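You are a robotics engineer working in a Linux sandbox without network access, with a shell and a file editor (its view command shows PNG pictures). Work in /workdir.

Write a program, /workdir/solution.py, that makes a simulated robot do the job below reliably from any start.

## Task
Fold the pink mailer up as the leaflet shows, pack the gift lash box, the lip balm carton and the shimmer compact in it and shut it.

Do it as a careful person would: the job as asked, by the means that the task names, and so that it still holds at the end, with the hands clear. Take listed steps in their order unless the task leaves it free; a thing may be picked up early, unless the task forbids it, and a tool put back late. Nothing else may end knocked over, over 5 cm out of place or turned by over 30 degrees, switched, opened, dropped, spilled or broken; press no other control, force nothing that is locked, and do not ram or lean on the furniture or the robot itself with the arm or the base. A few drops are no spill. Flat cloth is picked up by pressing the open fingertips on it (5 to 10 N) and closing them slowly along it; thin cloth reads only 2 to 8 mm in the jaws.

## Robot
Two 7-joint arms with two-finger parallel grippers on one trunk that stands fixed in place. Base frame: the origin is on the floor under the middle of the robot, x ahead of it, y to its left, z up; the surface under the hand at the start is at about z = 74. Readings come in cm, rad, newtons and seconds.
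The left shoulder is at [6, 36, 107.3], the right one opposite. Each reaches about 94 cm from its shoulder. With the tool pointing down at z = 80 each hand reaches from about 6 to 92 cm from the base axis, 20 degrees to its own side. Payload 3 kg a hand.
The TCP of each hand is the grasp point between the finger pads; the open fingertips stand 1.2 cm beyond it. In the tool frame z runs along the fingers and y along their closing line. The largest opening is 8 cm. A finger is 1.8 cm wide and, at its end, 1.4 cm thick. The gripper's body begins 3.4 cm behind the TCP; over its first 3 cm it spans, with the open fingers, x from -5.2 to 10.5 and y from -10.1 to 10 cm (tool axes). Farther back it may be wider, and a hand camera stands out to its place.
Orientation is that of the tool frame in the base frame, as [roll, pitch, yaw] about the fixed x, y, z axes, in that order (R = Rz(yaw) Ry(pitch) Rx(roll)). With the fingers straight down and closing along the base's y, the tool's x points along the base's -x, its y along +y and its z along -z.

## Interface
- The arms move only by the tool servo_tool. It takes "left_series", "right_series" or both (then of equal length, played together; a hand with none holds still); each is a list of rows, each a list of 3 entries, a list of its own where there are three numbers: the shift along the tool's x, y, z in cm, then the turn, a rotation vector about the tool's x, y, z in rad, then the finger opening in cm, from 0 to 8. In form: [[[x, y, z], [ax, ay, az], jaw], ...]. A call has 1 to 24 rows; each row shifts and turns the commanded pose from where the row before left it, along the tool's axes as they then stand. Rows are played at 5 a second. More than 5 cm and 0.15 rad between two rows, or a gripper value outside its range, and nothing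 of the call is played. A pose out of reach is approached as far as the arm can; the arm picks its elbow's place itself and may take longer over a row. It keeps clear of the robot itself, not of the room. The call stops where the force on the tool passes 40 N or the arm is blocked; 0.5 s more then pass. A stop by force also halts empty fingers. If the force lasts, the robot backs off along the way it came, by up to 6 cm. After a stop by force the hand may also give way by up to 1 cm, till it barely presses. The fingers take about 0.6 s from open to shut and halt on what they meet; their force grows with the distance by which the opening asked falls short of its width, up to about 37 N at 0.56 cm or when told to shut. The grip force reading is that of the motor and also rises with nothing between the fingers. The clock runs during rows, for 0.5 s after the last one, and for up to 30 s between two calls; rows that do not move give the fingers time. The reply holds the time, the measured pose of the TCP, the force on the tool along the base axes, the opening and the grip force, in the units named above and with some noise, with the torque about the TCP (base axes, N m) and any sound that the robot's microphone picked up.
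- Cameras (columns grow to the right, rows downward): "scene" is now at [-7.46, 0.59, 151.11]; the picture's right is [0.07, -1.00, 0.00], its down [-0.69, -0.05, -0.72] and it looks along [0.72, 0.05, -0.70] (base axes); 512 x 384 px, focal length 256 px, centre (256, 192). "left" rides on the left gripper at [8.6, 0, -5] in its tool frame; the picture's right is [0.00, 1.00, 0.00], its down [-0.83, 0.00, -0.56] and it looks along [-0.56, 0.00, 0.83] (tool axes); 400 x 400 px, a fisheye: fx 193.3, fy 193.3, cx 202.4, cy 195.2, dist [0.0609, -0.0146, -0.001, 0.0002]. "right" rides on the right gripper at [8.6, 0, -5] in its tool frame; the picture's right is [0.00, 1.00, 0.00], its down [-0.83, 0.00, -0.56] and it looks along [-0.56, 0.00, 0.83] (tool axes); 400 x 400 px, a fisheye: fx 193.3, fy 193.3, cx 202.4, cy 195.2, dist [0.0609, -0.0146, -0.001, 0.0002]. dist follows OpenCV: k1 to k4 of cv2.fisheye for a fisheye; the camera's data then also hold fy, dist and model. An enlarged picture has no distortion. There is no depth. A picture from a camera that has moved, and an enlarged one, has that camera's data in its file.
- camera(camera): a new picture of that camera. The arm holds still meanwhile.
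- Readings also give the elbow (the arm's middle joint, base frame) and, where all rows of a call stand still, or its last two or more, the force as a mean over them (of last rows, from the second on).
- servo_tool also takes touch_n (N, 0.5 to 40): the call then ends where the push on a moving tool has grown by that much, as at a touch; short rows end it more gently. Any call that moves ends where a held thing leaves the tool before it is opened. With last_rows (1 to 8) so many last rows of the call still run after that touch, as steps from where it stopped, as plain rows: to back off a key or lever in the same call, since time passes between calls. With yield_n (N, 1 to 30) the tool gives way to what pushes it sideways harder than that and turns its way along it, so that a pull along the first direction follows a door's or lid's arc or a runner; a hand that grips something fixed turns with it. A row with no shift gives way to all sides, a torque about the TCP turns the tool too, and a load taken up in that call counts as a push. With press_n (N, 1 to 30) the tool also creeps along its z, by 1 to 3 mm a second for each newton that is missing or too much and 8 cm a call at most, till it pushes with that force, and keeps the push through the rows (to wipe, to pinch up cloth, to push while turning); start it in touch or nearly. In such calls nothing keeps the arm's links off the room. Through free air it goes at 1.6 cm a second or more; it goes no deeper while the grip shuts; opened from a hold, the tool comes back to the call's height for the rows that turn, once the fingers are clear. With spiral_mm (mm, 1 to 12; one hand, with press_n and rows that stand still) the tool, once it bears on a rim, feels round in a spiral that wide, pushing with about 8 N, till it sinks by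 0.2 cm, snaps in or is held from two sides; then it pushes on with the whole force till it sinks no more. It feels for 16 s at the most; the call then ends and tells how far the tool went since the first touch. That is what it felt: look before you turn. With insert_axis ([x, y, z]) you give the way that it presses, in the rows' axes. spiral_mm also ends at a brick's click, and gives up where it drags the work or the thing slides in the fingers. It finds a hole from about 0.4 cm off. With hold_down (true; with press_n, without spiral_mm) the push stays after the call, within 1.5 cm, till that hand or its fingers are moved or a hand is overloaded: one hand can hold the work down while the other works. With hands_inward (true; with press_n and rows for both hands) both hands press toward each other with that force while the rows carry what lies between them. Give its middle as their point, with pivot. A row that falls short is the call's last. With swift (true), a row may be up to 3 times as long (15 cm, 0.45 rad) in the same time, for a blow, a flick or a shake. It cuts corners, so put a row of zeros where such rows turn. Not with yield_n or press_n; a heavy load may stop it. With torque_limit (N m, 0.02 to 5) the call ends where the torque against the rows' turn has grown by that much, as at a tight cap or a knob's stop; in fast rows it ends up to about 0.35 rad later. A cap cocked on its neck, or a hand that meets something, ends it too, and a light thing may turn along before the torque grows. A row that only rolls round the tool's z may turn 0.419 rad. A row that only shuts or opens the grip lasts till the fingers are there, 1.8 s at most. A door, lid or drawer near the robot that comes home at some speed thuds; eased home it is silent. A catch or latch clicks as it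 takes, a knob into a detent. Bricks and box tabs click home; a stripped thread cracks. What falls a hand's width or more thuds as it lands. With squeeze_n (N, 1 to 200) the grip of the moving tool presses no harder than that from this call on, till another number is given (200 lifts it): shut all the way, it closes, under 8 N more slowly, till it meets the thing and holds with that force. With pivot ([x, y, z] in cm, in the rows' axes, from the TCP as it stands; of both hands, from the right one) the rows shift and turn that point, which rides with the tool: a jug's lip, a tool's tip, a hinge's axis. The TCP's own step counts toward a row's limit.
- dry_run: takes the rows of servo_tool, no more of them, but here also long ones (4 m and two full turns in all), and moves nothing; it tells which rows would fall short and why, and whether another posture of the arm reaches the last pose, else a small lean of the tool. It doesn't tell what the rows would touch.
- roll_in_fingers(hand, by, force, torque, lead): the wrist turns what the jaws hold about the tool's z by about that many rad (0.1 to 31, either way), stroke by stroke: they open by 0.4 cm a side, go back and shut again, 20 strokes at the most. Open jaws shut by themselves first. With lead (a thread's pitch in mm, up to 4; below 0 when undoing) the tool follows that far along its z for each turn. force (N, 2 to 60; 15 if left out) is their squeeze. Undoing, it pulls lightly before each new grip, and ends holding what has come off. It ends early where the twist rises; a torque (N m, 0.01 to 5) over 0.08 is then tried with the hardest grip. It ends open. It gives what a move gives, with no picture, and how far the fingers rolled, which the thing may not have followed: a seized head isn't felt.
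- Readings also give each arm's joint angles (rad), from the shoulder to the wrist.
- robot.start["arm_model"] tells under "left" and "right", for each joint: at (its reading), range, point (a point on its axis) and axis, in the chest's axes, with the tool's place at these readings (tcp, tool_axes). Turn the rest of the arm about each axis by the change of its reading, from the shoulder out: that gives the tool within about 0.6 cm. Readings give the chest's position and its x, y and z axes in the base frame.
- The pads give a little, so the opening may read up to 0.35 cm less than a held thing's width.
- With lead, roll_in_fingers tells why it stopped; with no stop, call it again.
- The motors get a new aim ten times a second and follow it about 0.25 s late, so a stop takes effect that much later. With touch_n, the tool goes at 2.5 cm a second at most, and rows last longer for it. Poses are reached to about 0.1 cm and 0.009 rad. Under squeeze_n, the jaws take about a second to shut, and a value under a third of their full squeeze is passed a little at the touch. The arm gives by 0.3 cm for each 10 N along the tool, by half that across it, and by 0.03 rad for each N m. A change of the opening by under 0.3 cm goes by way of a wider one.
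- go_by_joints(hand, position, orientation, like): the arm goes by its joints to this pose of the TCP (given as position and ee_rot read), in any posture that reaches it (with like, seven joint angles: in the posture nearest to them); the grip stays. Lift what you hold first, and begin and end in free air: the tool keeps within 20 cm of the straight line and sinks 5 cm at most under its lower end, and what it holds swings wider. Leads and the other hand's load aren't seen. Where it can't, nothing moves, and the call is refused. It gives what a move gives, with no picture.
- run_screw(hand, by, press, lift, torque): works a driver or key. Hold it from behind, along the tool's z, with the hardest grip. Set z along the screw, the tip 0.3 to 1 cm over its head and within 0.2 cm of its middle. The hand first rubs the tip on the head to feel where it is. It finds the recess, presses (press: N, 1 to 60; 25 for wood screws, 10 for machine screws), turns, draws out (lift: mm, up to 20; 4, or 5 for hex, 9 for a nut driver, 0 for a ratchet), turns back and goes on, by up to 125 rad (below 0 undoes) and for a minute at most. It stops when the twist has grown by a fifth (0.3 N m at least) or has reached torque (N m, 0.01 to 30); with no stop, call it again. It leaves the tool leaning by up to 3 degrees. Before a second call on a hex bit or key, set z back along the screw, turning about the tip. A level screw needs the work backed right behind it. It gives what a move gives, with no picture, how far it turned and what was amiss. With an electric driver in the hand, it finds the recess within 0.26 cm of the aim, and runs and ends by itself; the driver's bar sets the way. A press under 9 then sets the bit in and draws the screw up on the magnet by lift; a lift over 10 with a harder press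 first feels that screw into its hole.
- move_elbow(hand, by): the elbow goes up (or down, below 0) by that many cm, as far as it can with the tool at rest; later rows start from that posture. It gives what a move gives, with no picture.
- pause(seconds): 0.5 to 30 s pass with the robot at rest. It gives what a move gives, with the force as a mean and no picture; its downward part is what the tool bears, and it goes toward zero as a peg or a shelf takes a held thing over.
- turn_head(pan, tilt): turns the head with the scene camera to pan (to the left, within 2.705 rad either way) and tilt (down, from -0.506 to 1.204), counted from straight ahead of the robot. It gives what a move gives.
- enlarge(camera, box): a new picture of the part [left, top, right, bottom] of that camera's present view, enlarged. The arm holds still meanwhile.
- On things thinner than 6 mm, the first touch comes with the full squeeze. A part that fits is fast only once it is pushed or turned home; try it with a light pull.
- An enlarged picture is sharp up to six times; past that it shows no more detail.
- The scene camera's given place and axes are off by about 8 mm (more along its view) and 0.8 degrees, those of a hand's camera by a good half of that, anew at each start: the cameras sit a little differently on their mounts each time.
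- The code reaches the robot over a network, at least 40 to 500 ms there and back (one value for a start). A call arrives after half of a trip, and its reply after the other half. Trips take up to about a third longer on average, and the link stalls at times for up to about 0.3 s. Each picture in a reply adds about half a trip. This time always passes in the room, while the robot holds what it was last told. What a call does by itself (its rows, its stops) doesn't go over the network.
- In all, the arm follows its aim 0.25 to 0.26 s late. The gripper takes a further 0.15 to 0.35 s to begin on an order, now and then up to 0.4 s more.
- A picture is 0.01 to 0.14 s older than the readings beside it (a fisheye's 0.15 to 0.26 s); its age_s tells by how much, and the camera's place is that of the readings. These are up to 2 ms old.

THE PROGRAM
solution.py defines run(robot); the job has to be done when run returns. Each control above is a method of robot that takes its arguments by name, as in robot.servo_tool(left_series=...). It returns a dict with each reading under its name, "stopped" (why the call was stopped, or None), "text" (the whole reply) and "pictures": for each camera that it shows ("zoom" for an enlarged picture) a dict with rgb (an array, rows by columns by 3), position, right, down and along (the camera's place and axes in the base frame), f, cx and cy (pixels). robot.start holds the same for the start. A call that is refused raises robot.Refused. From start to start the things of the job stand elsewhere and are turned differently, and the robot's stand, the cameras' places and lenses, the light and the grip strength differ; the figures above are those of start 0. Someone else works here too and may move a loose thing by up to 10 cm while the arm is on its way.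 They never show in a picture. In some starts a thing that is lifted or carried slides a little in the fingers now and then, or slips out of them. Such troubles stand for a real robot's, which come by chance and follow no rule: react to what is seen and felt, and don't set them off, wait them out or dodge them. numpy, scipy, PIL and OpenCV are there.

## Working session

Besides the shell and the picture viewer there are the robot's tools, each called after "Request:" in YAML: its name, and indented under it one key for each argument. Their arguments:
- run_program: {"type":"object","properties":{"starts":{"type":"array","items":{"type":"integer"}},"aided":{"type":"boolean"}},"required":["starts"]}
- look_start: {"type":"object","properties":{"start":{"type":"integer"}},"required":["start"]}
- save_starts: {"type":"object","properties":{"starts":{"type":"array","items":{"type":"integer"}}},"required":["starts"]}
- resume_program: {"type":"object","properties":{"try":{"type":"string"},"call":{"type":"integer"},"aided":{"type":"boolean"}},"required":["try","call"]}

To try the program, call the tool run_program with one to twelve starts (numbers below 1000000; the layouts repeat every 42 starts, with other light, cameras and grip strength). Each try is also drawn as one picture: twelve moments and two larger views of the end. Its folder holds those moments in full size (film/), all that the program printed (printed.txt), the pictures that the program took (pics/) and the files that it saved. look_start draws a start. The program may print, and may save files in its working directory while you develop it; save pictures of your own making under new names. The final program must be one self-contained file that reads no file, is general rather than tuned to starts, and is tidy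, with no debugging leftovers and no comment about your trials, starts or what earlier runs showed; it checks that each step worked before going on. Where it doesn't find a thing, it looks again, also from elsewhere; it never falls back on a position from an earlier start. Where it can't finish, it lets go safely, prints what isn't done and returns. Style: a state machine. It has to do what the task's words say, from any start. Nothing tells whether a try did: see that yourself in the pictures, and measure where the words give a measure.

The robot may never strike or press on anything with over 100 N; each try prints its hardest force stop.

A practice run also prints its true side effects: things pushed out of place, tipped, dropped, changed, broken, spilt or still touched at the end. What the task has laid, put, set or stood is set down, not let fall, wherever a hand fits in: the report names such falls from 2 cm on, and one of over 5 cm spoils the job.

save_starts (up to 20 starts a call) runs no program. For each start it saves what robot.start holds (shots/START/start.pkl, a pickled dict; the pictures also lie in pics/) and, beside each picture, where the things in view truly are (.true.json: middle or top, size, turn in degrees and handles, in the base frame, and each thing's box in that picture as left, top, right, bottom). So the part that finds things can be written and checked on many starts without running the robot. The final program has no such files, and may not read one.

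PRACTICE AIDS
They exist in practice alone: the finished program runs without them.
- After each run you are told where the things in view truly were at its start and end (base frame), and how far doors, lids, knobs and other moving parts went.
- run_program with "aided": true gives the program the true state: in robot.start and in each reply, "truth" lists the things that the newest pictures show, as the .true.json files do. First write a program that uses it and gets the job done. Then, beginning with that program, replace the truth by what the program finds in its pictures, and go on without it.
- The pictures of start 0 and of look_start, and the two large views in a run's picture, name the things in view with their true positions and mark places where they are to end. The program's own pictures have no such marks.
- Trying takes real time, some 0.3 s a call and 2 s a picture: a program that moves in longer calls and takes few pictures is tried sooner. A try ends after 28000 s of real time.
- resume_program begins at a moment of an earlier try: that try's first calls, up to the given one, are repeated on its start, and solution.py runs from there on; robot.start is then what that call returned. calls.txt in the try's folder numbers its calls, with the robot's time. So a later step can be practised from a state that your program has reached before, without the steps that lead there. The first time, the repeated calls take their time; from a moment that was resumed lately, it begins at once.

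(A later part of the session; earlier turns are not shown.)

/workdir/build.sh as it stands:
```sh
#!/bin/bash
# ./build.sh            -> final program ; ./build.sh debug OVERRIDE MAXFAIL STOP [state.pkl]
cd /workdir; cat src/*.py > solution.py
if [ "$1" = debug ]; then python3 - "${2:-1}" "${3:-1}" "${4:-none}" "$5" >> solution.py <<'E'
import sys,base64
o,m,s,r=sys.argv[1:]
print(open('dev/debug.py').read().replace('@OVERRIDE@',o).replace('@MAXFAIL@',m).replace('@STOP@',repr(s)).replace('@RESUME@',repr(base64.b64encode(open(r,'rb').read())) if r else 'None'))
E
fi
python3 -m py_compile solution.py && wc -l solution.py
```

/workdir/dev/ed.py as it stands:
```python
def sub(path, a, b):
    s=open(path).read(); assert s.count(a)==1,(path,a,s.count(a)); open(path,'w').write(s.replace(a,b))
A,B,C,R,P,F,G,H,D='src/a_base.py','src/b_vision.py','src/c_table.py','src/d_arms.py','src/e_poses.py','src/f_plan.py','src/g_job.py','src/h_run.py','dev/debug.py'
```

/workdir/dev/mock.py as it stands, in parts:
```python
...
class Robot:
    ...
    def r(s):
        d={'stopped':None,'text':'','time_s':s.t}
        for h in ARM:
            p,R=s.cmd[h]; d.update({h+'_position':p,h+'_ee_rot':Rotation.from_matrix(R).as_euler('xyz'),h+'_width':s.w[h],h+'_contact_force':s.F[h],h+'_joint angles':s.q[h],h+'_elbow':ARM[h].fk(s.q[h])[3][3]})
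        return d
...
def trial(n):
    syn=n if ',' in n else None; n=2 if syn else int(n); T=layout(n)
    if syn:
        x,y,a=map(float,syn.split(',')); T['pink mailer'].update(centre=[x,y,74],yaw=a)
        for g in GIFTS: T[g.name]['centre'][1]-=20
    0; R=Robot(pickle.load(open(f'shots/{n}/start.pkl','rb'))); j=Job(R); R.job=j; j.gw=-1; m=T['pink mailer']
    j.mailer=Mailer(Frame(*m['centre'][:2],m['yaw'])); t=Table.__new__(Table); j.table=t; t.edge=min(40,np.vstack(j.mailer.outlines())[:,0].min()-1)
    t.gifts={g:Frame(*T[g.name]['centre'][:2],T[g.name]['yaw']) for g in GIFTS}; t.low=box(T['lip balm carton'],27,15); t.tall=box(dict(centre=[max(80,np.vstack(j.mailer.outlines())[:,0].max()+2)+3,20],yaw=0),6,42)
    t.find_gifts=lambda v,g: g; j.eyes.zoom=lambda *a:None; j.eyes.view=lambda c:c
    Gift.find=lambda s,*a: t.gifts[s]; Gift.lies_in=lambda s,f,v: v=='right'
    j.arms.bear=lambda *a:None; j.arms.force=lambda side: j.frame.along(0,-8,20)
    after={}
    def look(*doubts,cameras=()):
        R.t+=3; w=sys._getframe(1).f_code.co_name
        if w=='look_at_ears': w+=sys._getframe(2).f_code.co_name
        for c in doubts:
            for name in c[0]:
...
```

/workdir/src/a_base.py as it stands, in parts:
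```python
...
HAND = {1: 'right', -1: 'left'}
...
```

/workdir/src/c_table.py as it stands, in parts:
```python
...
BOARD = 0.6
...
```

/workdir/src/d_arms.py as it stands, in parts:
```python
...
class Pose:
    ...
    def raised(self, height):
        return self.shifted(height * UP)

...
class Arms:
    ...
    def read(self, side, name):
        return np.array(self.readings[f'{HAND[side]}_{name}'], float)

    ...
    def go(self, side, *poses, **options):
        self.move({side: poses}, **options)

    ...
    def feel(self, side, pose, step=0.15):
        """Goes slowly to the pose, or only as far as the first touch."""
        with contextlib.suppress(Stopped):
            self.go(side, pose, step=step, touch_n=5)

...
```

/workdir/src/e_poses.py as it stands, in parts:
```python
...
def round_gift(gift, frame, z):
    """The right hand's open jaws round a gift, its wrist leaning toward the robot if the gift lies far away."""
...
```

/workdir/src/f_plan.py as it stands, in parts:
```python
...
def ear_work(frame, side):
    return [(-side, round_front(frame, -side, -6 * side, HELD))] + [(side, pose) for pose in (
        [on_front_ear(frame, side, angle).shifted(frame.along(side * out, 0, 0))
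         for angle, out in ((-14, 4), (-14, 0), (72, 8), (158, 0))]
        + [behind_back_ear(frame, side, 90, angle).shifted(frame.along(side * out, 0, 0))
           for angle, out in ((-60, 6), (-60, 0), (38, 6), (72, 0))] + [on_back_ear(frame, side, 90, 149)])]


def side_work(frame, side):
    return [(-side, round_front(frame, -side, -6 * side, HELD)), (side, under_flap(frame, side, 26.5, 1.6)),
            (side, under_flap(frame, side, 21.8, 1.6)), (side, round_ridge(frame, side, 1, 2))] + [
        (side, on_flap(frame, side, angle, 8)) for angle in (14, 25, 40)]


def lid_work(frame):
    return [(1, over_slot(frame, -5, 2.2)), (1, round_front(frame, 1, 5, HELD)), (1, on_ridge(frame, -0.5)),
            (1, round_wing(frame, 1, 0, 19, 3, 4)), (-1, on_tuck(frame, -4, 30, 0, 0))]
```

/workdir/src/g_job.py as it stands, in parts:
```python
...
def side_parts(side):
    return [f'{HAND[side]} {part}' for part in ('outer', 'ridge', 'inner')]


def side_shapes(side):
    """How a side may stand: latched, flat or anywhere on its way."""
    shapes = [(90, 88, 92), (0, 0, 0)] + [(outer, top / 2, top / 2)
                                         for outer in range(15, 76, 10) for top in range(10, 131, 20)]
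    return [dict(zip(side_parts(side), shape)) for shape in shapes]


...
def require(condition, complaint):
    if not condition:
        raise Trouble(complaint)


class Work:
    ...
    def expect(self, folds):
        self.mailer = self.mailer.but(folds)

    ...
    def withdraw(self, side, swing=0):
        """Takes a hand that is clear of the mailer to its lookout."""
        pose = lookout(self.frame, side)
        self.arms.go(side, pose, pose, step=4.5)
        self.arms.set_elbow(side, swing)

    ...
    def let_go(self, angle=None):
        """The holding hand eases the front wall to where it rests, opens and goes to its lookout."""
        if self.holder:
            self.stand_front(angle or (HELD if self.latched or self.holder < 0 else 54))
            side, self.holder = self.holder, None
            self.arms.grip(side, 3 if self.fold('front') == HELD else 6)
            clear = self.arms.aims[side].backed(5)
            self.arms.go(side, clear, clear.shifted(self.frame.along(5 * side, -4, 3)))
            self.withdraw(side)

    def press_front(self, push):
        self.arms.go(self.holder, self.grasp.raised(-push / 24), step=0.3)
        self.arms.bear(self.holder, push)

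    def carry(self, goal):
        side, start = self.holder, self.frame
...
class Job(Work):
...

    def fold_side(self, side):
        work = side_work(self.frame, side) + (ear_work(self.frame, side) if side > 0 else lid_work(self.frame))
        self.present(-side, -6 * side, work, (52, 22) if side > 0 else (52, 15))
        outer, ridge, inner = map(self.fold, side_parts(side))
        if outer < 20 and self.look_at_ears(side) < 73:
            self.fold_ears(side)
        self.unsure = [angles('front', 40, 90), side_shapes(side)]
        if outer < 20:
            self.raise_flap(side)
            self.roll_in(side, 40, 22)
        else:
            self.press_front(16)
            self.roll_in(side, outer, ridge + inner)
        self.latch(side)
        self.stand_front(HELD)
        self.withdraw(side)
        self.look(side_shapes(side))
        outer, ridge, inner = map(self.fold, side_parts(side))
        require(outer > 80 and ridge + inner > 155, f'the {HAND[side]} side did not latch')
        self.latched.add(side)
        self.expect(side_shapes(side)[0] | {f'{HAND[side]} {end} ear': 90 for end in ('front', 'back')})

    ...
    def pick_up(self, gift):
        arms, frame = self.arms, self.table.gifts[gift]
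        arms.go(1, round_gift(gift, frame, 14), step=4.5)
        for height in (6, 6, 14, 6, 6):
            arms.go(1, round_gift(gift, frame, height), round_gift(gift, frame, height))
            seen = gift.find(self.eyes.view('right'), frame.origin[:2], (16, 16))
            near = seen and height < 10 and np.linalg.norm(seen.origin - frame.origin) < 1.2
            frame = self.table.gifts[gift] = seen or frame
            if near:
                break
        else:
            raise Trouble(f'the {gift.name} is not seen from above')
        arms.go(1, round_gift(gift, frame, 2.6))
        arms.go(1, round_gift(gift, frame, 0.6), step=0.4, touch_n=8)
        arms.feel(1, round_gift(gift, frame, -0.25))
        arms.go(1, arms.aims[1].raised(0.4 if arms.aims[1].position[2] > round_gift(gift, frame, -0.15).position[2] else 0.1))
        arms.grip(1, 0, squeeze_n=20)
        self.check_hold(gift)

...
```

```bash
cd /workdir; python3 - <<'EOF'
exec(open('dev/ed.py').read())
sub(G,"""        arms.feel(1, round_gift(gift, frame, -0.25))
        arms.go(1, arms.aims[1].raised(0.4 if arms.aims[1].position[2] > round_gift(gift, frame, -0.15).position[2] else 0.1))
""","""        arms.feel(1, round_gift(gift, frame, -BOARD - 0.2))
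        arms.go(1, arms.aims[1].raised(0.45))
""")
sub(G,"""    def fold_side(self, side):
        work = side_work(self.frame, side) + (ear_work(self.frame, side) if side > 0 else lid_work(self.frame))
""","""    def is_rolled_in(self, side):
        outer, ridge, inner = map(self.fold, side_parts(side))
        return outer > 80 and ridge + inner > 155

    def fold_side(self, side):
        if not self.is_rolled_in(side):
            self.close_side(side)
            self.look(side_shapes(side))
            require(self.is_rolled_in(side), f'the {HAND[side]} side did not latch')
        self.latched.add(side)
        self.expect(side_shapes(side)[0] | {f'{HAND[side]} {end} ear': 90 for end in ('front', 'back')})

    def close_side(self, side):
        work = side_work(self.frame, side) + (ear_work(self.frame, side) if side > 0 else lid_work(self.frame))
""")
sub(G,"""        self.withdraw(side)
        self.look(side_shapes(side))
        outer, ridge, inner = map(self.fold, side_parts(side))
        require(outer > 80 and ridge + inner > 155, f'the {HAND[side]} side did not latch')
        self.latched.add(side)
        self.expect(side_shapes(side)[0] | {f'{HAND[side]} {end} ear': 90 for end in ('front', 'back')})
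""","""        self.withdraw(side)
""")
EOF
sed -i "s/t.find_gifts=lambda v,g: g; j.eyes.zoom=lambda \*a:None;/t.find_gifts=lambda v,g: g; j.eyes.zoom=lambda *a:None;/" dev/mock.py
time python3 dev/mock.py 0 2 4 9 11 13 17 22 26 2>&1 | cut -c1-200
```

```text
Traceback (most recent call last):
  File "/workdir/dev/mock.py", line 89, in <module>
    for n in sys.argv[1:]: trial(n)
                           ~~~~~^^^
  File "/workdir/dev/mock.py", line 79, in trial
    f(); p=f'({j.frame.x:.0f},{j.frame.y:.0f},{j.frame.yaw:.0f})'
    ~^^
  File "src/g_job.py", line 145, in free_hands
    if self.arms.width(side) > 3 and self.arms.read(side, 'finger_force') > 10:
                                     ~~~~~~~~~~~~~~^^^^^^^^^^^^^^^^^^^^^^
  File "src/d_arms.py", line 82, in read
    return np.array(self.readings[f'{HAND[side]}_{name}'], float)
                    ~~~~~~~~~~~~~^^^^^^^^^^^^^^^^^^^^^^^^
KeyError: 'right_finger_force'
real	0m53.450s
user	0m46.066s
sys	0m0.592s
```

```bash
cd /workdir; sed -i "s/h+'_width':s.w\[h\],/h+'_width':s.w[h],h+'_finger_force':0,/" dev/mock.py; nproc; time (for n in 0 11 13 17; do python3 dev/mock.py $n 2>&1 | cut -c1-200 & done; wait)
```

```text
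2
11 (64,21,-61) (49,24,-90) (52,15,-90) t920 n294 gj17
17 (41,29,-74) (46,24,-90) (52,23,-90) (52,24,-90) (52,15,-90) t932 n301 gj17
0 (69,25,-5) (49,24,-90) (52,26,-90) (52,15,-90) t940 n300 gj18
13 (53,20,20) (46,25,-90) (52,26,-90) (52,33,-90) (52,15,-90) t953 n303 gj18
real	2m42.345s
user	4m5.411s
sys	0m1.585s
```

```bash
cd /workdir; ./build.sh debug 0 3
```

```text
1841 solution.py
```

Request:
run_program:
  starts: [0,4,9,10,11,13,17,22]
  aided: true

```text
start 0: the program ran to its end; ended at 719 s after 289 calls; force stops 2, the hardest at 40 N; side effects: pr box front is still touched; picture: runs/056_start0/film.png
truly, at the start (base frame, cm): pink mailer middle [69.0, 25.3, 74.1], turned -5.0 degrees; gift lash box middle [62.0, -10.9, 75.4], turned -152.0 degrees; pink mailer inside top [69.1, 25.7, 74.3], turned -5.0 degrees; lip balm carton middle [69.8, -6.7, 75.4], turned -152.0 degrees; shimmer compact middle [77.5, -2.5, 75.4], turned 118.0 degrees; gift board middle [69.8, -6.7, 74.3], turned 118.0 degrees; pink mailer left inner wall middle [48.7, 27.2, 74.1], turned to 0.0 degrees (shut 90.0, open 0.0); pink mailer left wall top middle [52.1, 26.9, 74.1], turned to 0.0 degrees (shut 90.0, open 0.0); pink mailer left outer wall middle [55.6, 26.5, 74.1], turned to 0.0 degrees (shut 90.0, open 0.0); pink mailer left front ear middle [55.4, 17.1, 74.1], turned to -0.0 degrees (shut 90.0, open 0.0); pink mailer left back ear middle [57.1, 35.9, 74.1], turned to 0.0 degrees (shut 90.0, open 0.0); pink mailer left lid wing middle [59.3, 45.3, 74.1], turned to 0.0 degrees (shut 90.0, open 0.0); pink mailer front wall middle [68.2, 15.8, 74.1], turned to 0.0 degrees (shut 90.0, open 0.0); pink mailer back wall middle [69.9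, 34.8, 74.1], turned to -0.0 degrees (shut 90.0, open 0.0); pink mailer right front ear middle [81.0, 14.7, 74.1], turned to -0.0 degrees (shut 90.0, open 0.0); pink mailer lid middle [70.8, 44.1, 74.1], turned to 0.0 degrees (shut 90.0, open 0.0)
truly, at the end (base frame, cm): pink mailer middle [52.1, 26.1, 74.2], turned -90.0 degrees; gift lash box middle [62.6, -12.3, 75.4], turned -153.0 degrees; pink mailer inside top [52.5, 26.1, 74.3], turned -90.0 degrees; lip balm carton middle [70.3, -6.7, 75.4], turned -152.0 degrees; shimmer compact middle [78.0, -2.5, 75.4], turned 119.0 degrees; pink mailer left front ear middle [48.4, 36.1, 77.3], turned to 88.3 degrees (shut 90.0, open 0.0); pink mailer front wall middle [45.5, 26.1, 77.3], turned to 87.3 degrees (shut 90.0, open 0.0); pink mailer right wall top middle [52.1, 16.1, 80.5], turned to 87.1 degrees (shut 90.0, open 0.0); pink mailer left outer wall middle [52.0, 39.6, 74.2], turned to 0.4 degrees (shut 90.0, open 0.0); pink mailer left back ear middle [55.9, 36.5, 77.4], turned to 81.5 degrees (shut 90.0, open 0.0); pink mailer right lid wing middle [59.7, 14.6, 86.8], turned to 0.1 degrees (shut 90.0, open 0.0); pink mailer right front ear middle [48.4, 16.1, 77.3], turned to 89.5 degrees (shut 90.0, open 0.0); pink mailer right outer wall middle [52.1, 15.7, 77.3], turned to 89.5 degrees (shut 90.0, open 0.0); pink mailer right inner wall middle [52.1, 16.4, 77.4], turned to 92.2 degrees (shut 90.0, open 0.0); pink mailer left wall top middle [52.0, 43.1, 74.2], turned to 0.0 degrees (shut 90.0, open 0.0); pink mailer right back ear middle [55.9, 16.1, 77.4], turned to 89.5 degrees (shut 90.0, open 0.0)
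truly, parts that move: pink mailer left inner wall turns from 90 (shut) to 0 (open) degrees: 0 at the start, 0 to 0 on the way, 0 at the end; pink mailer left wall top turns from 90 (shut) to 0 (open) degrees: 0 at the start, -0.1 to 0 on the way, 0 at the end; pink mailer left outer wall turns from 90 (shut) to 0 (open) degrees: 0 at the start, 0 to 1.6 on the way, 0.4 at the end; pink mailer left front ear turns from 90 (shut) to 0 (open) degrees: -0 at the start, -0 to 157.9 on the way, 88.3 at the end; pink mailer left back ear turns from 90 (shut) to 0 (open) degrees: 0 at the start, -30.4 to 145.3 on the way, 81.5 at the end; pink mailer left lid wing turns from 90 (shut) to 0 (open) degrees: 0 at the start, 0 to 14.5 on the way, 1.1 at the end; pink mailer front wall turns from 90 (shut) to 0 (open) degrees: 0 at the start, 0 to 94.6 on the way, 87.3 at the end; pink mailer back wall turns from 90 (shut) to 0 (open) degrees: -0 at the start, -0 to 148.7 on the way, 84.5 at the end

start 4: the program ran to its end; ended at 899 s after 396 calls; force stops 0; side effects: none; picture: runs/056_start4/film.png
truly, at the start (base frame, cm): pink mailer middle [48.7, 5.0, 74.1], turned -26.0 degrees; gift lash box middle [51.4, -21.5, 75.4], turned 10.0 degrees; pink mailer inside top [48.9, 5.3, 74.3], turned -26.0 degrees; lip balm carton middle [42.8, -23.0, 75.4], turned 10.0 degrees; shimmer compact middle [34.1, -24.6, 75.4], turned -80.0 degrees; gift board middle [42.8, -23.0, 74.3], turned -80.0 degrees; pink mailer back wall middle [52.9, 13.6, 74.1], turned to -0.0 degrees (shut 90.0, open 0.0); pink mailer lid middle [57.1, 22.0, 74.1], turned to 0.0 degrees (shut 90.0, open 0.0); pink mailer left back ear middle [41.4, 19.1, 74.1], turned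 to 0.0 degrees (shut 90.0, open 0.0); pink mailer right back ear middle [64.4, 7.7, 74.1], turned to 0.0 degrees (shut 90.0, open 0.0); pink mailer right front ear middle [56.0, -9.2, 74.1], turned to -0.0 degrees (shut 90.0, open 0.0); pink mailer left outer wall middle [36.6, 11.0, 74.1], turned to 0.0 degrees (shut 90.0, open 0.0); pink mailer left lid wing middle [46.8, 27.2, 74.1], turned to 0.0 degrees (shut 90.0, open 0.0); pink mailer right outer wall middle [60.8, -1.0, 74.1], turned to 0.0 degrees (shut 90.0, open 0.0); pink mailer right lid wing middle [67.5, 16.9, 74.1], turned to 0.0 degrees (shut 90.0, open 0.0); pink mailer front wall middle [44.5, -3.6, 74.1], turned to 0.0 degrees (shut 90.0, open 0.0)
truly, at the end (base frame, cm): pink mailer middle [52.3, 22.0, 74.1], turned -91.0 degrees; pink mailer left wall top middle [52.5, 32.0, 80.5], turned to 89.1 degrees (shut 90.0, open 0.0); pink mailer left outer wall middle [52.5, 32.3, 77.3], turned to 89.6 degrees (shut 90.0, open 0.0); pink mailer left inner wall middle [52.5, 31.6, 77.4], turned to 90.2 degrees (shut 90.0, open 0.0); pink mailer front wall middle [45.6, 22.1, 77.3], turned to 86.0 degrees (shut 90.0, open 0.0); pink mailer lid middle [52.3, 21.9, 80.2], turned to 90.9 degrees (shut 90.0, open 0.0); pink mailer tuck flap middle [46.1, 22.1, 77.2], turned to 88.6 degrees (shut 90.0, open 0.0); gift board middle [42.8, -23.0, 74.3], turned -80.0 degrees; pink mailer back wall middle [58.6, 21.8, 77.3], turned to 91.2 degrees (shut 90.0, open 0.0)
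truly, parts that move: pink mailer back wall turns from 90 (shut) to 0 (open) degrees: -0 at the start, -0 to 151.8 on the way, 91.2 at the end; pink mailer lid turns from 90 (shut) to 0 (open) degrees: 0 at the start, -3 to 93.3 on the way, 90.9 at the end; pink mailer left back ear turns from 90 (shut) to 0 (open) degrees: 0 at the start, -42.9 to 144.4 on the way, 89.6 at the end; pink mailer right back ear turns from 90 (shut) to 0 (open) degrees: 0 at the start, -42.9 to 146.1 on the way, 89.6 at the end; pink mailer right front ear turns from 90 (shut) to 0 (open) degrees: -0 at the start, -0 to 156.1 on the way, 89.5 at the end; pink mailer left outer wall turns from 90 (shut) to 0 (open) degrees: 0 at the start, 0 to 90.4 on the way, 89.6 at the end; pink mailer left lid wing turns from 90 (shut) to 0 (open) degrees: 0 at the start, 0 to 172 on the way, 95.5 at the end; pink mailer right outer wall turns from 90 (shut) to 0 (open) degrees: 0 at the start, -0.6 to 90.4 on the way, 89.6 at the end

start 9: the program ran to its end; ended at 829 s after 424 calls; force stops 0; side effects: none; picture: runs/056_start9/film.png
truly, at the start (base frame, cm): pink mailer middle [59.0, -0.5, 74.1], turned -11.0 degrees; gift lash box middle [42.4, -34.1, 75.4], turned -79.0 degrees; pink mailer inside top [59.1, -0.1, 74.3], turned -11.0 degrees; lip balm carton middle [40.7, -25.5, 75.4], turned -79.0 degrees; shimmer compact middle [39.1, -16.8, 75.4], turned -169.0 degrees; gift board middle [40.7, -25.5, 74.3], turned -169.0 degrees; pink mailer back wall middle [60.9, 8.9, 74.1], turned to -0.0 degrees (shut 90.0, open 0.0); pink mailer left outer wall middle [45.8, 2.1, 74.1], turned to 0.0 degrees (shut 90.0, open 0.0); pink mailer left back ear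 middle [48.2, 11.3, 74.1], turned to 0.0 degrees (shut 90.0, open 0.0); pink mailer front wall middle [57.1, -9.9, 74.1], turned to 0.0 degrees (shut 90.0, open 0.0); pink mailer left wall top middle [42.3, 2.8, 74.1], turned to 0.0 degrees (shut 90.0, open 0.0); pink mailer lid middle [62.7, 18.0, 74.1], turned to 0.0 degrees (shut 90.0, open 0.0); pink mailer left front ear middle [44.5, -7.2, 74.1], turned to -0.0 degrees (shut 90.0, open 0.0); pink mailer right back ear middle [73.5, 6.2, 74.1], turned to 0.0 degrees (shut 90.0, open 0.0); pink mailer right outer wall middle [72.2, -3.2, 74.1], turned to 0.0 degrees (shut 90.0, open 0.0); pink mailer left lid wing middle [51.4, 20.5, 74.1], turned to 0.0 degrees (shut 90.0, open 0.0)
truly, at the end (base frame, cm): pink mailer middle [51.5, 21.8, 74.1], turned -91.0 degrees; pink mailer left wall top middle [51.7, 31.8, 80.5], turned to 90.2 degrees (shut 90.0, open 0.0); pink mailer left outer wall middle [51.7, 32.2, 77.3], turned to 89.5 degrees (shut 90.0, open 0.0); pink mailer left inner wall middle [51.7, 31.5, 77.3], turned to 89.1 degrees (shut 90.0, open 0.0); gift board middle [40.7, -25.5, 74.3], turned -169.0 degrees; pink mailer front wall middle [44.9, 21.9, 77.3], turned to 86.3 degrees (shut 90.0, open 0.0); pink mailer lid middle [51.9, 21.8, 80.2], turned to 94.4 degrees (shut 90.0, open 0.0); pink mailer tuck flap middle [45.6, 21.9, 77.2], turned to 84.7 degrees (shut 90.0, open 0.0); pink mailer back wall middle [58.1, 21.7, 77.3], turned to 87.7 degrees (shut 90.0, open 0.0)
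truly, parts that move: pink mailer back wall turns from 90 (shut) to 0 (open) degrees: -0 at the start, -0 to 152.3 on the way, 87.7 at the end; pink mailer left outer wall turns from 90 (shut) to 0 (open) degrees: 0 at the start, 0 to 90.5 on the way, 89.5 at the end; pink mailer left back ear turns from 90 (shut) to 0 (open) degrees: 0 at the start, -44.7 to 144.9 on the way, 89.5 at the end; pink mailer front wall turns from 90 (shut) to 0 (open) degrees: 0 at the start, 0 to 97 on the way, 86.3 at the end; pink mailer left wall top turns from 90 (shut) to 0 (open) degrees: 0 at the start, 0 to 98.1 on the way, 90.2 at the end; pink mailer lid turns from 90 (shut) to 0 (open) degrees: 0 at the start, -3.1 to 94.5 on the way, 94.4 at the end; pink mailer left front ear turns from 90 (shut) to 0 (open) degrees: -0 at the start, -0 to 157.9 on the way, 89.5 at the end; pink mailer right back ear turns from 90 (shut) to 0 (open) degrees: 0 at the start, -44.7 to 147.5 on the way, 89.5 at the end

start 10: the program ran to its end; ended at 811 s after 405 calls; force stops 0; side effects: none; picture: runs/056_start10/film.png
truly, at the start (base frame, cm): pink mailer middle [54.3, 11.5, 74.1], turned -85.0 degrees; gift lash box middle [49.9, -27.2, 75.4], turned 165.0 degrees; pink mailer inside top [54.7, 11.5, 74.3], turned -85.0 degrees; lip balm carton middle [58.3, -29.5, 75.4], turned 165.0 degrees; shimmer compact middle [66.8, -31.9, 75.4], turned 75.0 degrees; gift board middle [58.3, -29.5, 74.3], turned 75.0 degrees; pink mailer front wall middle [44.8, 10.7, 74.1], turned to 0.0 degrees (shut 90.0, open 0.0); pink mailer left outer wall middle [53.2, 24.9, 74.1], turned to 0.0 degrees (shut 90.0, open 0.0); pink mailer left front ear middle [43.9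, 23.5, 74.1], turned to -0.0 degrees (shut 90.0, open 0.0); pink mailer left wall top middle [52.9, 28.4, 74.1], turned to 0.0 degrees (shut 90.0, open 0.0); pink mailer left inner wall middle [52.6, 31.8, 74.1], turned to 0.0 degrees (shut 90.0, open 0.0); pink mailer back wall middle [63.9, 12.3, 74.1], turned to -0.0 degrees (shut 90.0, open 0.0); pink mailer left back ear middle [62.6, 25.1, 74.1], turned to 0.0 degrees (shut 90.0, open 0.0); pink mailer right front ear middle [46.0, -2.1, 74.1], turned to -0.0 degrees (shut 90.0, open 0.0); pink mailer right outer wall middle [55.5, -2.0, 74.1], turned to 0.0 degrees (shut 90.0, open 0.0); pink mailer right back ear middle [64.8, -0.5, 74.1], turned to 0.0 degrees (shut 90.0, open 0.0)
truly, at the end (base frame, cm): pink mailer middle [50.9, 14.8, 74.1], turned -90.0 degrees; pink mailer left wall top middle [50.8, 24.8, 80.5], turned to 89.3 degrees (shut 90.0, open 0.0); pink mailer left front ear middle [47.0, 24.8, 77.4], turned to 89.6 degrees (shut 90.0, open 0.0); pink mailer left outer wall middle [50.8, 25.1, 77.3], turned to 89.6 degrees (shut 90.0, open 0.0); pink mailer left inner wall middle [50.8, 24.4, 77.4], turned to 90.1 degrees (shut 90.0, open 0.0); gift board middle [58.3, -29.5, 74.3], turned 75.0 degrees; pink mailer lid middle [50.9, 14.8, 80.2], turned to 90.9 degrees (shut 90.0, open 0.0); pink mailer front wall middle [44.2, 14.7, 77.3], turned to 84.8 degrees (shut 90.0, open 0.0)
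truly, parts that move: pink mailer front wall turns from 90 (shut) to 0 (open) degrees: 0 at the start, 0 to 97.7 on the way, 84.8 at the end; pink mailer left outer wall turns from 90 (shut) to 0 (open) degrees: 0 at the start, 0 to 90.4 on the way, 89.6 at the end; pink mailer left front ear turns from 90 (shut) to 0 (open) degrees: -0 at the start, -0 to 160.5 on the way, 89.6 at the end; pink mailer left wall top turns from 90 (shut) to 0 (open) degrees: 0 at the start, 0 to 98.4 on the way, 89.3 at the end; pink mailer left inner wall turns from 90 (shut) to 0 (open) degrees: 0 at the start, 0 to 108.5 on the way, 90.1 at the end; pink mailer back wall turns from 90 (shut) to 0 (open) degrees: -0 at the start, -0.1 to 153.5 on the way, 91.2 at the end; pink mailer left back ear turns from 90 (shut) to 0 (open) degrees: 0 at the start, -49.1 to 145.7 on the way, 89.6 at the end; pink mailer right front ear turns from 90 (shut) to 0 (open) degrees: -0 at the start, -0 to 158.1 on the way, 89.5 at the end

start 11: the program ran to its end; ended at 885 s after 407 calls; force stops 0; side effects: none; picture: runs/056_start11/film.png
truly, at the start (base frame, cm): pink mailer middle [63.9, 20.6, 74.1], turned -61.0 degrees; gift lash box middle [67.1, -22.9, 75.4], turned -180.0 degrees; pink mailer inside top [64.2, 20.8, 74.3], turned -61.0 degrees; lip balm carton middle [75.9, -22.8, 75.4], turned -180.0 degrees; shimmer compact middle [84.7, -22.8, 75.4], turned 90.0 degrees; pink mailer back wall middle [72.3, 25.2, 74.1], turned to -0.0 degrees (shut 90.0, open 0.0); pink mailer left outer wall middle [57.4, 32.5, 74.1], turned to 0.0 degrees (shut 90.0, open 0.0); pink mailer left back ear middle [66.0, 36.4, 74.1], turned to 0.0 degrees (shut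 90.0, open 0.0); pink mailer left wall top middle [55.7, 35.5, 74.1], turned to 0.0 degrees (shut 90.0, open 0.0); pink mailer front wall middle [55.5, 16.1, 74.1], turned to 0.0 degrees (shut 90.0, open 0.0); pink mailer left front ear middle [49.4, 27.4, 74.1], turned to -0.0 degrees (shut 90.0, open 0.0); pink mailer left inner wall middle [54.1, 38.5, 74.1], turned to 0.0 degrees (shut 90.0, open 0.0); pink mailer lid middle [80.5, 29.7, 74.1], turned to 0.0 degrees (shut 90.0, open 0.0); pink mailer left lid wing middle [75.1, 39.9, 74.1], turned to 0.0 degrees (shut 90.0, open 0.0); pink mailer right back ear middle [78.3, 13.8, 74.1], turned to 0.0 degrees (shut 90.0, open 0.0); pink mailer right outer wall middle [70.3, 8.7, 74.1], turned to 0.0 degrees (shut 90.0, open 0.0)
truly, at the end (base frame, cm): pink mailer middle [52.3, 21.8, 74.1], turned -91.0 degrees; pink mailer left wall top middle [52.5, 31.8, 80.5], turned to 88.6 degrees (shut 90.0, open 0.0); pink mailer left outer wall middle [52.5, 32.1, 77.3], turned to 89.6 degrees (shut 90.0, open 0.0); pink mailer left inner wall middle [52.5, 31.4, 77.4], turned to 90.8 degrees (shut 90.0, open 0.0); pink mailer front wall middle [45.7, 21.9, 77.3], turned to 86.8 degrees (shut 90.0, open 0.0); pink mailer lid middle [52.3, 21.8, 80.2], turned to 90.9 degrees (shut 90.0, open 0.0); pink mailer tuck flap middle [46.2, 21.9, 77.2], turned to 88.7 degrees (shut 90.0, open 0.0); pink mailer back wall middle [58.6, 21.6, 77.3], turned to 91.2 degrees (shut 90.0, open 0.0)
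truly, parts that move: pink mailer back wall turns from 90 (shut) to 0 (open) degrees: -0 at the start, -0 to 150.2 on the way, 91.2 at the end; pink mailer left outer wall turns from 90 (shut) to 0 (open) degrees: 0 at the start, 0 to 90.4 on the way, 89.6 at the end; pink mailer left back ear turns from 90 (shut) to 0 (open) degrees: 0 at the start, -36.3 to 147.1 on the way, 89.6 at the end; pink mailer left wall top turns from 90 (shut) to 0 (open) degrees: 0 at the start, 0 to 98.1 on the way, 88.6 at the end; pink mailer front wall turns from 90 (shut) to 0 (open) degrees: 0 at the start, 0 to 96.8 on the way, 86.8 at the end; pink mailer left front ear turns from 90 (shut) to 0 (open) degrees: -0 at the start, -0 to 157.8 on the way, 89.5 at the end; pink mailer left inner wall turns from 90 (shut) to 0 (open) degrees: 0 at the start, 0 to 107.6 on the way, 90.8 at the end; pink mailer lid turns from 90 (shut) to 0 (open) degrees: 0 at the start, -3.1 to 90.9 on the way, 90.9 at the end

start 13: the program ran to its end; ended at 552 s after 262 calls; force stops 2, the hardest at 40 N; side effects: pr box front is still touched; pr box right side is still touched; pr box right inner is still touched; picture: runs/056_start13/film.png
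truly, at the start (base frame, cm): pink mailer middle [53.1, 19.5, 74.1], turned 20.0 degrees; gift lash box middle [46.9, -10.9, 75.4], turned -165.0 degrees; pink mailer inside top [53.0, 19.9, 74.3], turned 20.0 degrees; lip balm carton middle [55.4, -8.6, 75.4], turned -165.0 degrees; shimmer compact middle [63.9, -6.2, 75.4], turned 105.0 degrees; gift board middle [55.4, -8.6, 74.3], turned 105.0 degrees; pink mailer right back ear middle [62.0, 32.8, 74.1], turned to 0.0 degrees (shut 90.0, open 0.0); pink mailer back wall middle [49.8, 28.5, 74.1], turned to -0.0 degrees (shut 90.0, open 0.0); pink mailer right outer wall middle [65.8, 24.2, 74.1], turned to 0.0 degrees (shut 90.0, open 0.0); pink mailer right lid wing middle [57.5, 41.4, 74.1], turned to 0.0 degrees (shut 90.0, open 0.0); pink mailer right wall top middle [69.1, 25.3, 74.1], turned to 0.0 degrees (shut 90.0, open 0.0); pink mailer lid middle [46.6, 37.4, 74.1], turned to 0.0 degrees (shut 90.0, open 0.0); pink mailer right inner wall middle [72.3, 26.5, 74.1], turned to 0.0 degrees (shut 90.0, open 0.0); pink mailer left front ear middle [44.2, 6.3, 74.1], turned to -0.0 degrees (shut 90.0, open 0.0); pink mailer right front ear middle [68.4, 15.1, 74.1], turned to -0.0 degrees (shut 90.0, open 0.0); pink mailer front wall middle [56.4, 10.6, 74.1], turned to 0.0 degrees (shut 90.0, open 0.0)
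truly, at the end (base frame, cm): pink mailer middle [53.3, 33.3, 74.1], turned -91.0 degrees; gift lash box middle [46.9, -10.9, 75.4], turned -165.0 degrees; pink mailer inside top [53.7, 33.3, 74.3], turned -91.0 degrees; lip balm carton middle [55.4, -8.6, 75.4], turned -165.0 degrees; shimmer compact middle [63.9, -6.2, 75.4], turned 105.0 degrees; pink mailer right wall top middle [53.2, 23.3, 80.7], turned to 49.7 degrees (shut 90.0, open 0.0); pink mailer right inner wall middle [53.2, 24.0, 77.8], turned to 120.9 degrees (shut 90.0, open 0.0); pink mailer right outer wall middle [53.2, 23.0, 77.3], turned to 90.4 degrees (shut 90.0, open 0.0); pink mailer right front ear middle [49.5, 23.3, 77.3], turned to 90.0 degrees (shut 90.0, open 0.0); pink mailer left front ear middle [49.7, 43.4, 77.3], turned to 87.9 degrees (shut 90.0, open 0.0); pink mailer right back ear middle [57.1, 23.2, 77.5], turned to 90.0 degrees (shut 90.0, open 0.0); pink mailer front wall middle [46.7, 33.3, 77.3], turned to 87.6 degrees (shut 90.0, open 0.0); pink mailer left outer wall middle [53.4, 46.8, 74.2], turned to 0.4 degrees (shut 90.0, open 0.0); pink mailer left back ear middle [57.4, 43.7, 77.5], turned to 80.6 degrees (shut 90.0, open 0.0); pink mailer back wall middle [60.1, 33.2, 77.3], turned to 82.1 degrees (shut 90.0, open 0.0); pink mailer left wall top middle [53.4, 50.3, 74.2], turned to 0.3 degrees (shut 90.0, open 0.0)
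truly, parts that move: pink mailer right back ear turns from 90 (shut) to 0 (open) degrees: 0 at the start, -39.8 to 146.8 on the way, 90 at the end; pink mailer back wall turns from 90 (shut) to 0 (open) degrees: -0 at the start, -0 to 151.1 on the way, 82.1 at the end; pink mailer right outer wall turns from 90 (shut) to 0 (open) degrees: 0 at the start, -0.8 to 90.4 on the way, 90.4 at the end; pink mailer right lid wing turns from 90 (shut) to 0 (open) degrees: 0 at the start, 0 to 0.6 on the way, 0.5 at the end; pink mailer right wall top turns from 90 (shut) to 0 (open) degrees: 0 at the start, -0.1 to 68.4 on the way, 49.7 at the end; pink mailer lid turns from 90 (shut) to 0 (open) degrees: 0 at the start, 0 to 13.5 on the way, 2.2 at the end; pink mailer right inner wall turns from 90 (shut) to 0 (open) degrees: 0 at the start, 0 to 122.2 on the way, 120.9 at the end; pink mailer left front ear turns from 90 (shut) to 0 (open) degrees: -0 at the start, -0 to 158.4 on the way, 87.9 at the end

start 17: the program ran to its end; ended at 1001 s after 443 calls; force stops 0; side effects: none; picture: runs/056_start17/film.png
truly, at the start (base frame, cm): pink mailer middle [40.7, 29.0, 74.1], turned -74.0 degrees; gift lash box middle [48.7, -26.5, 75.4], turned -125.0 degrees; pink mailer inside top [41.1, 29.1, 74.3], turned -74.0 degrees; lip balm carton middle [53.7, -19.3, 75.4], turned -125.0 degrees; shimmer compact middle [58.6, -12.0, 75.4], turned 145.0 degrees; pink mailer lid middle [59.0, 34.2, 74.1], turned to 0.0 degrees (shut 90.0, open 0.0); pink mailer tuck flap middle [67.6, 36.7, 74.1], turned to -0.0 degrees (shut 90.0, open 0.0); pink mailer back wall middle [49.9, 31.6, 74.1], turned to -0.0 degrees (shut 90.0, open 0.0); pink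 mailer left lid wing middle [55.9, 45.3, 74.1], turned to 0.0 degrees (shut 90.0, open 0.0); pink mailer right lid wing middle [62.3, 23.1, 74.1], turned to 0.0 degrees (shut 90.0, open 0.0); pink mailer left back ear middle [46.3, 43.9, 74.1], turned to 0.0 degrees (shut 90.0, open 0.0); pink mailer right back ear middle [53.3, 19.2, 74.1], turned to 0.0 degrees (shut 90.0, open 0.0); gift board middle [53.7, -19.3, 74.3], turned 145.0 degrees; pink mailer left outer wall middle [37.0, 41.9, 74.1], turned to 0.0 degrees (shut 90.0, open 0.0); pink mailer right outer wall middle [44.4, 16.0, 74.1], turned to 0.0 degrees (shut 90.0, open 0.0); pink mailer left wall top middle [36.1, 45.3, 74.1], turned to 0.0 degrees (shut 90.0, open 0.0)
truly, at the end (base frame, cm): pink mailer middle [52.3, 14.7, 74.1], turned -91.0 degrees; pink mailer left wall top middle [52.4, 24.7, 80.5], turned to 87.5 degrees (shut 90.0, open 0.0); pink mailer left outer wall middle [52.4, 25.1, 77.3], turned to 89.6 degrees (shut 90.0, open 0.0); pink mailer left inner wall middle [52.4, 24.3, 77.4], turned to 91.8 degrees (shut 90.0, open 0.0)
truly, parts that move: pink mailer lid turns from 90 (shut) to 0 (open) degrees: 0 at the start, -2.8 to 92.5 on the way, 92.3 at the end; pink mailer tuck flap turns from 90 (shut) to 0 (open) degrees: -0 at the start, -0 to 117.2 on the way, 87 at the end; pink mailer back wall turns from 90 (shut) to 0 (open) degrees: -0 at the start, -0 to 151.8 on the way, 89.8 at the end; pink mailer left lid wing turns from 90 (shut) to 0 (open) degrees: 0 at the start, 0 to 172 on the way, 95.8 at the end; pink mailer right lid wing turns from 90 (shut) to 0 (open) degrees: 0 at the start, 0 to 172 on the way, 95.1 at the end; pink mailer left back ear turns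 from 90 (shut) to 0 (open) degrees: 0 at the start, -42.6 to 145 on the way, 89.6 at the end; pink mailer right back ear turns from 90 (shut) to 0 (open) degrees: 0 at the start, -42.6 to 147.6 on the way, 89.6 at the end; pink mailer left outer wall turns from 90 (shut) to 0 (open) degrees: 0 at the start, 0 to 90.4 on the way, 89.6 at the end

start 22: the program ran to its end; ended at 790 s after 314 calls; force stops 0; side effects: none; picture: runs/056_start22/film.png
truly, at the start (base frame, cm): pink mailer middle [58.7, 15.7, 74.1], turned -46.0 degrees; gift lash box middle [83.8, -19.0, 75.4], turned 31.0 degrees; pink mailer inside top [59.0, 16.0, 74.3], turned -46.0 degrees; lip balm carton middle [76.2, -23.5, 75.4], turned 31.0 degrees; shimmer compact middle [68.6, -28.0, 75.4], turned -59.0 degrees; gift board middle [76.2, -23.5, 74.3], turned -59.0 degrees; pink mailer left outer wall middle [49.4, 25.5, 74.1], turned to 0.0 degrees (shut 90.0, open 0.0); pink mailer left wall top middle [47.0, 28.0, 74.1], turned to 0.0 degrees (shut 90.0, open 0.0); pink mailer left front ear middle [43.0, 18.6, 74.1], turned to -0.0 degrees (shut 90.0, open 0.0); pink mailer left inner wall middle [44.7, 30.5, 74.1], turned to 0.0 degrees (shut 90.0, open 0.0); pink mailer left back ear middle [56.7, 31.5, 74.1], turned to 0.0 degrees (shut 90.0, open 0.0); pink mailer front wall middle [51.8, 9.2, 74.1], turned to 0.0 degrees (shut 90.0, open 0.0); pink mailer back wall middle [65.7, 22.3, 74.1], turned to -0.0 degrees (shut 90.0, open 0.0); pink mailer right front ear middle [60.8, -0.1, 74.1], turned to -0.0 degrees (shut 90.0, open 0.0); pink mailer left lid wing middle [64.6, 37.2, 74.1], turned to 0.0 degrees (shut 90.0, open 0.0); pink mailer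 lid middle [72.5, 28.8, 74.1], turned to 0.0 degrees (shut 90.0, open 0.0)
truly, at the end (base frame, cm): pink mailer middle [52.4, 22.1, 74.1], turned -91.0 degrees; gift lash box middle [90.0, -15.3, 74.8], turned 34.0 degrees; pink mailer inside top [52.8, 22.1, 74.3], turned -91.0 degrees; lip balm carton middle [76.2, -23.5, 75.4], turned 31.0 degrees; shimmer compact middle [68.6, -28.0, 75.4], turned -59.0 degrees; gift board middle [76.2, -23.5, 74.3], turned -59.0 degrees; pink mailer left lid wing middle [59.8, 33.6, 86.8], turned to 1.0 degrees (shut 90.0, open 0.0); pink mailer left wall top middle [52.5, 32.1, 80.5], turned to 89.2 degrees (shut 90.0, open 0.0); pink mailer left outer wall middle [52.5, 32.5, 77.3], turned to 89.5 degrees (shut 90.0, open 0.0); pink mailer left inner wall middle [52.5, 31.7, 77.4], turned to 90.2 degrees (shut 90.0, open 0.0); pink mailer lid middle [59.7, 22.0, 86.7], turned to 0.0 degrees (shut 90.0, open 0.0); pink mailer front wall middle [45.8, 22.2, 77.3], turned to 86.6 degrees (shut 90.0, open 0.0); pink mailer tuck flap middle [60.4, 22.0, 95.7], turned to -0.0 degrees (shut 90.0, open 0.0); mailer leaflet middle [104.7, 9.4, 87.3], turned -90.0 degrees; pink mailer back wall middle [59.1, 22.0, 77.3], turned to 85.9 degrees (shut 90.0, open 0.0); pink mailer right wall top middle [52.3, 12.1, 80.5], turned to 86.4 degrees (shut 90.0, open 0.0)
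truly, parts that move: pink mailer left outer wall turns from 90 (shut) to 0 (open) degrees: 0 at the start, 0 to 90.4 on the way, 89.5 at the end; pink mailer left wall top turns from 90 (shut) to 0 (open) degrees: 0 at the start, 0 to 97.8 on the way, 89.2 at the end; pink mailer left front ear turns from 90 (shut) to 0 (open) degrees: -0 at the start, -0 to 156.2 on the way, 89.5 at the end; pink mailer left inner wall turns from 90 (shut) to 0 (open) degrees: 0 at the start, 0 to 110.6 on the way, 90.2 at the end; pink mailer left back ear turns from 90 (shut) to 0 (open) degrees: 0 at the start, -42.7 to 145.5 on the way, 89.5 at the end; pink mailer front wall turns from 90 (shut) to 0 (open) degrees: 0 at the start, 0 to 97 on the way, 86.6 at the end; pink mailer back wall turns from 90 (shut) to 0 (open) degrees: -0 at the start, -0 to 151.7 on the way, 85.9 at the end; pink mailer right front ear turns from 90 (shut) to 0 (open) degrees: -0 at the start, -0 to 157.3 on the way, 89.5 at the end
```

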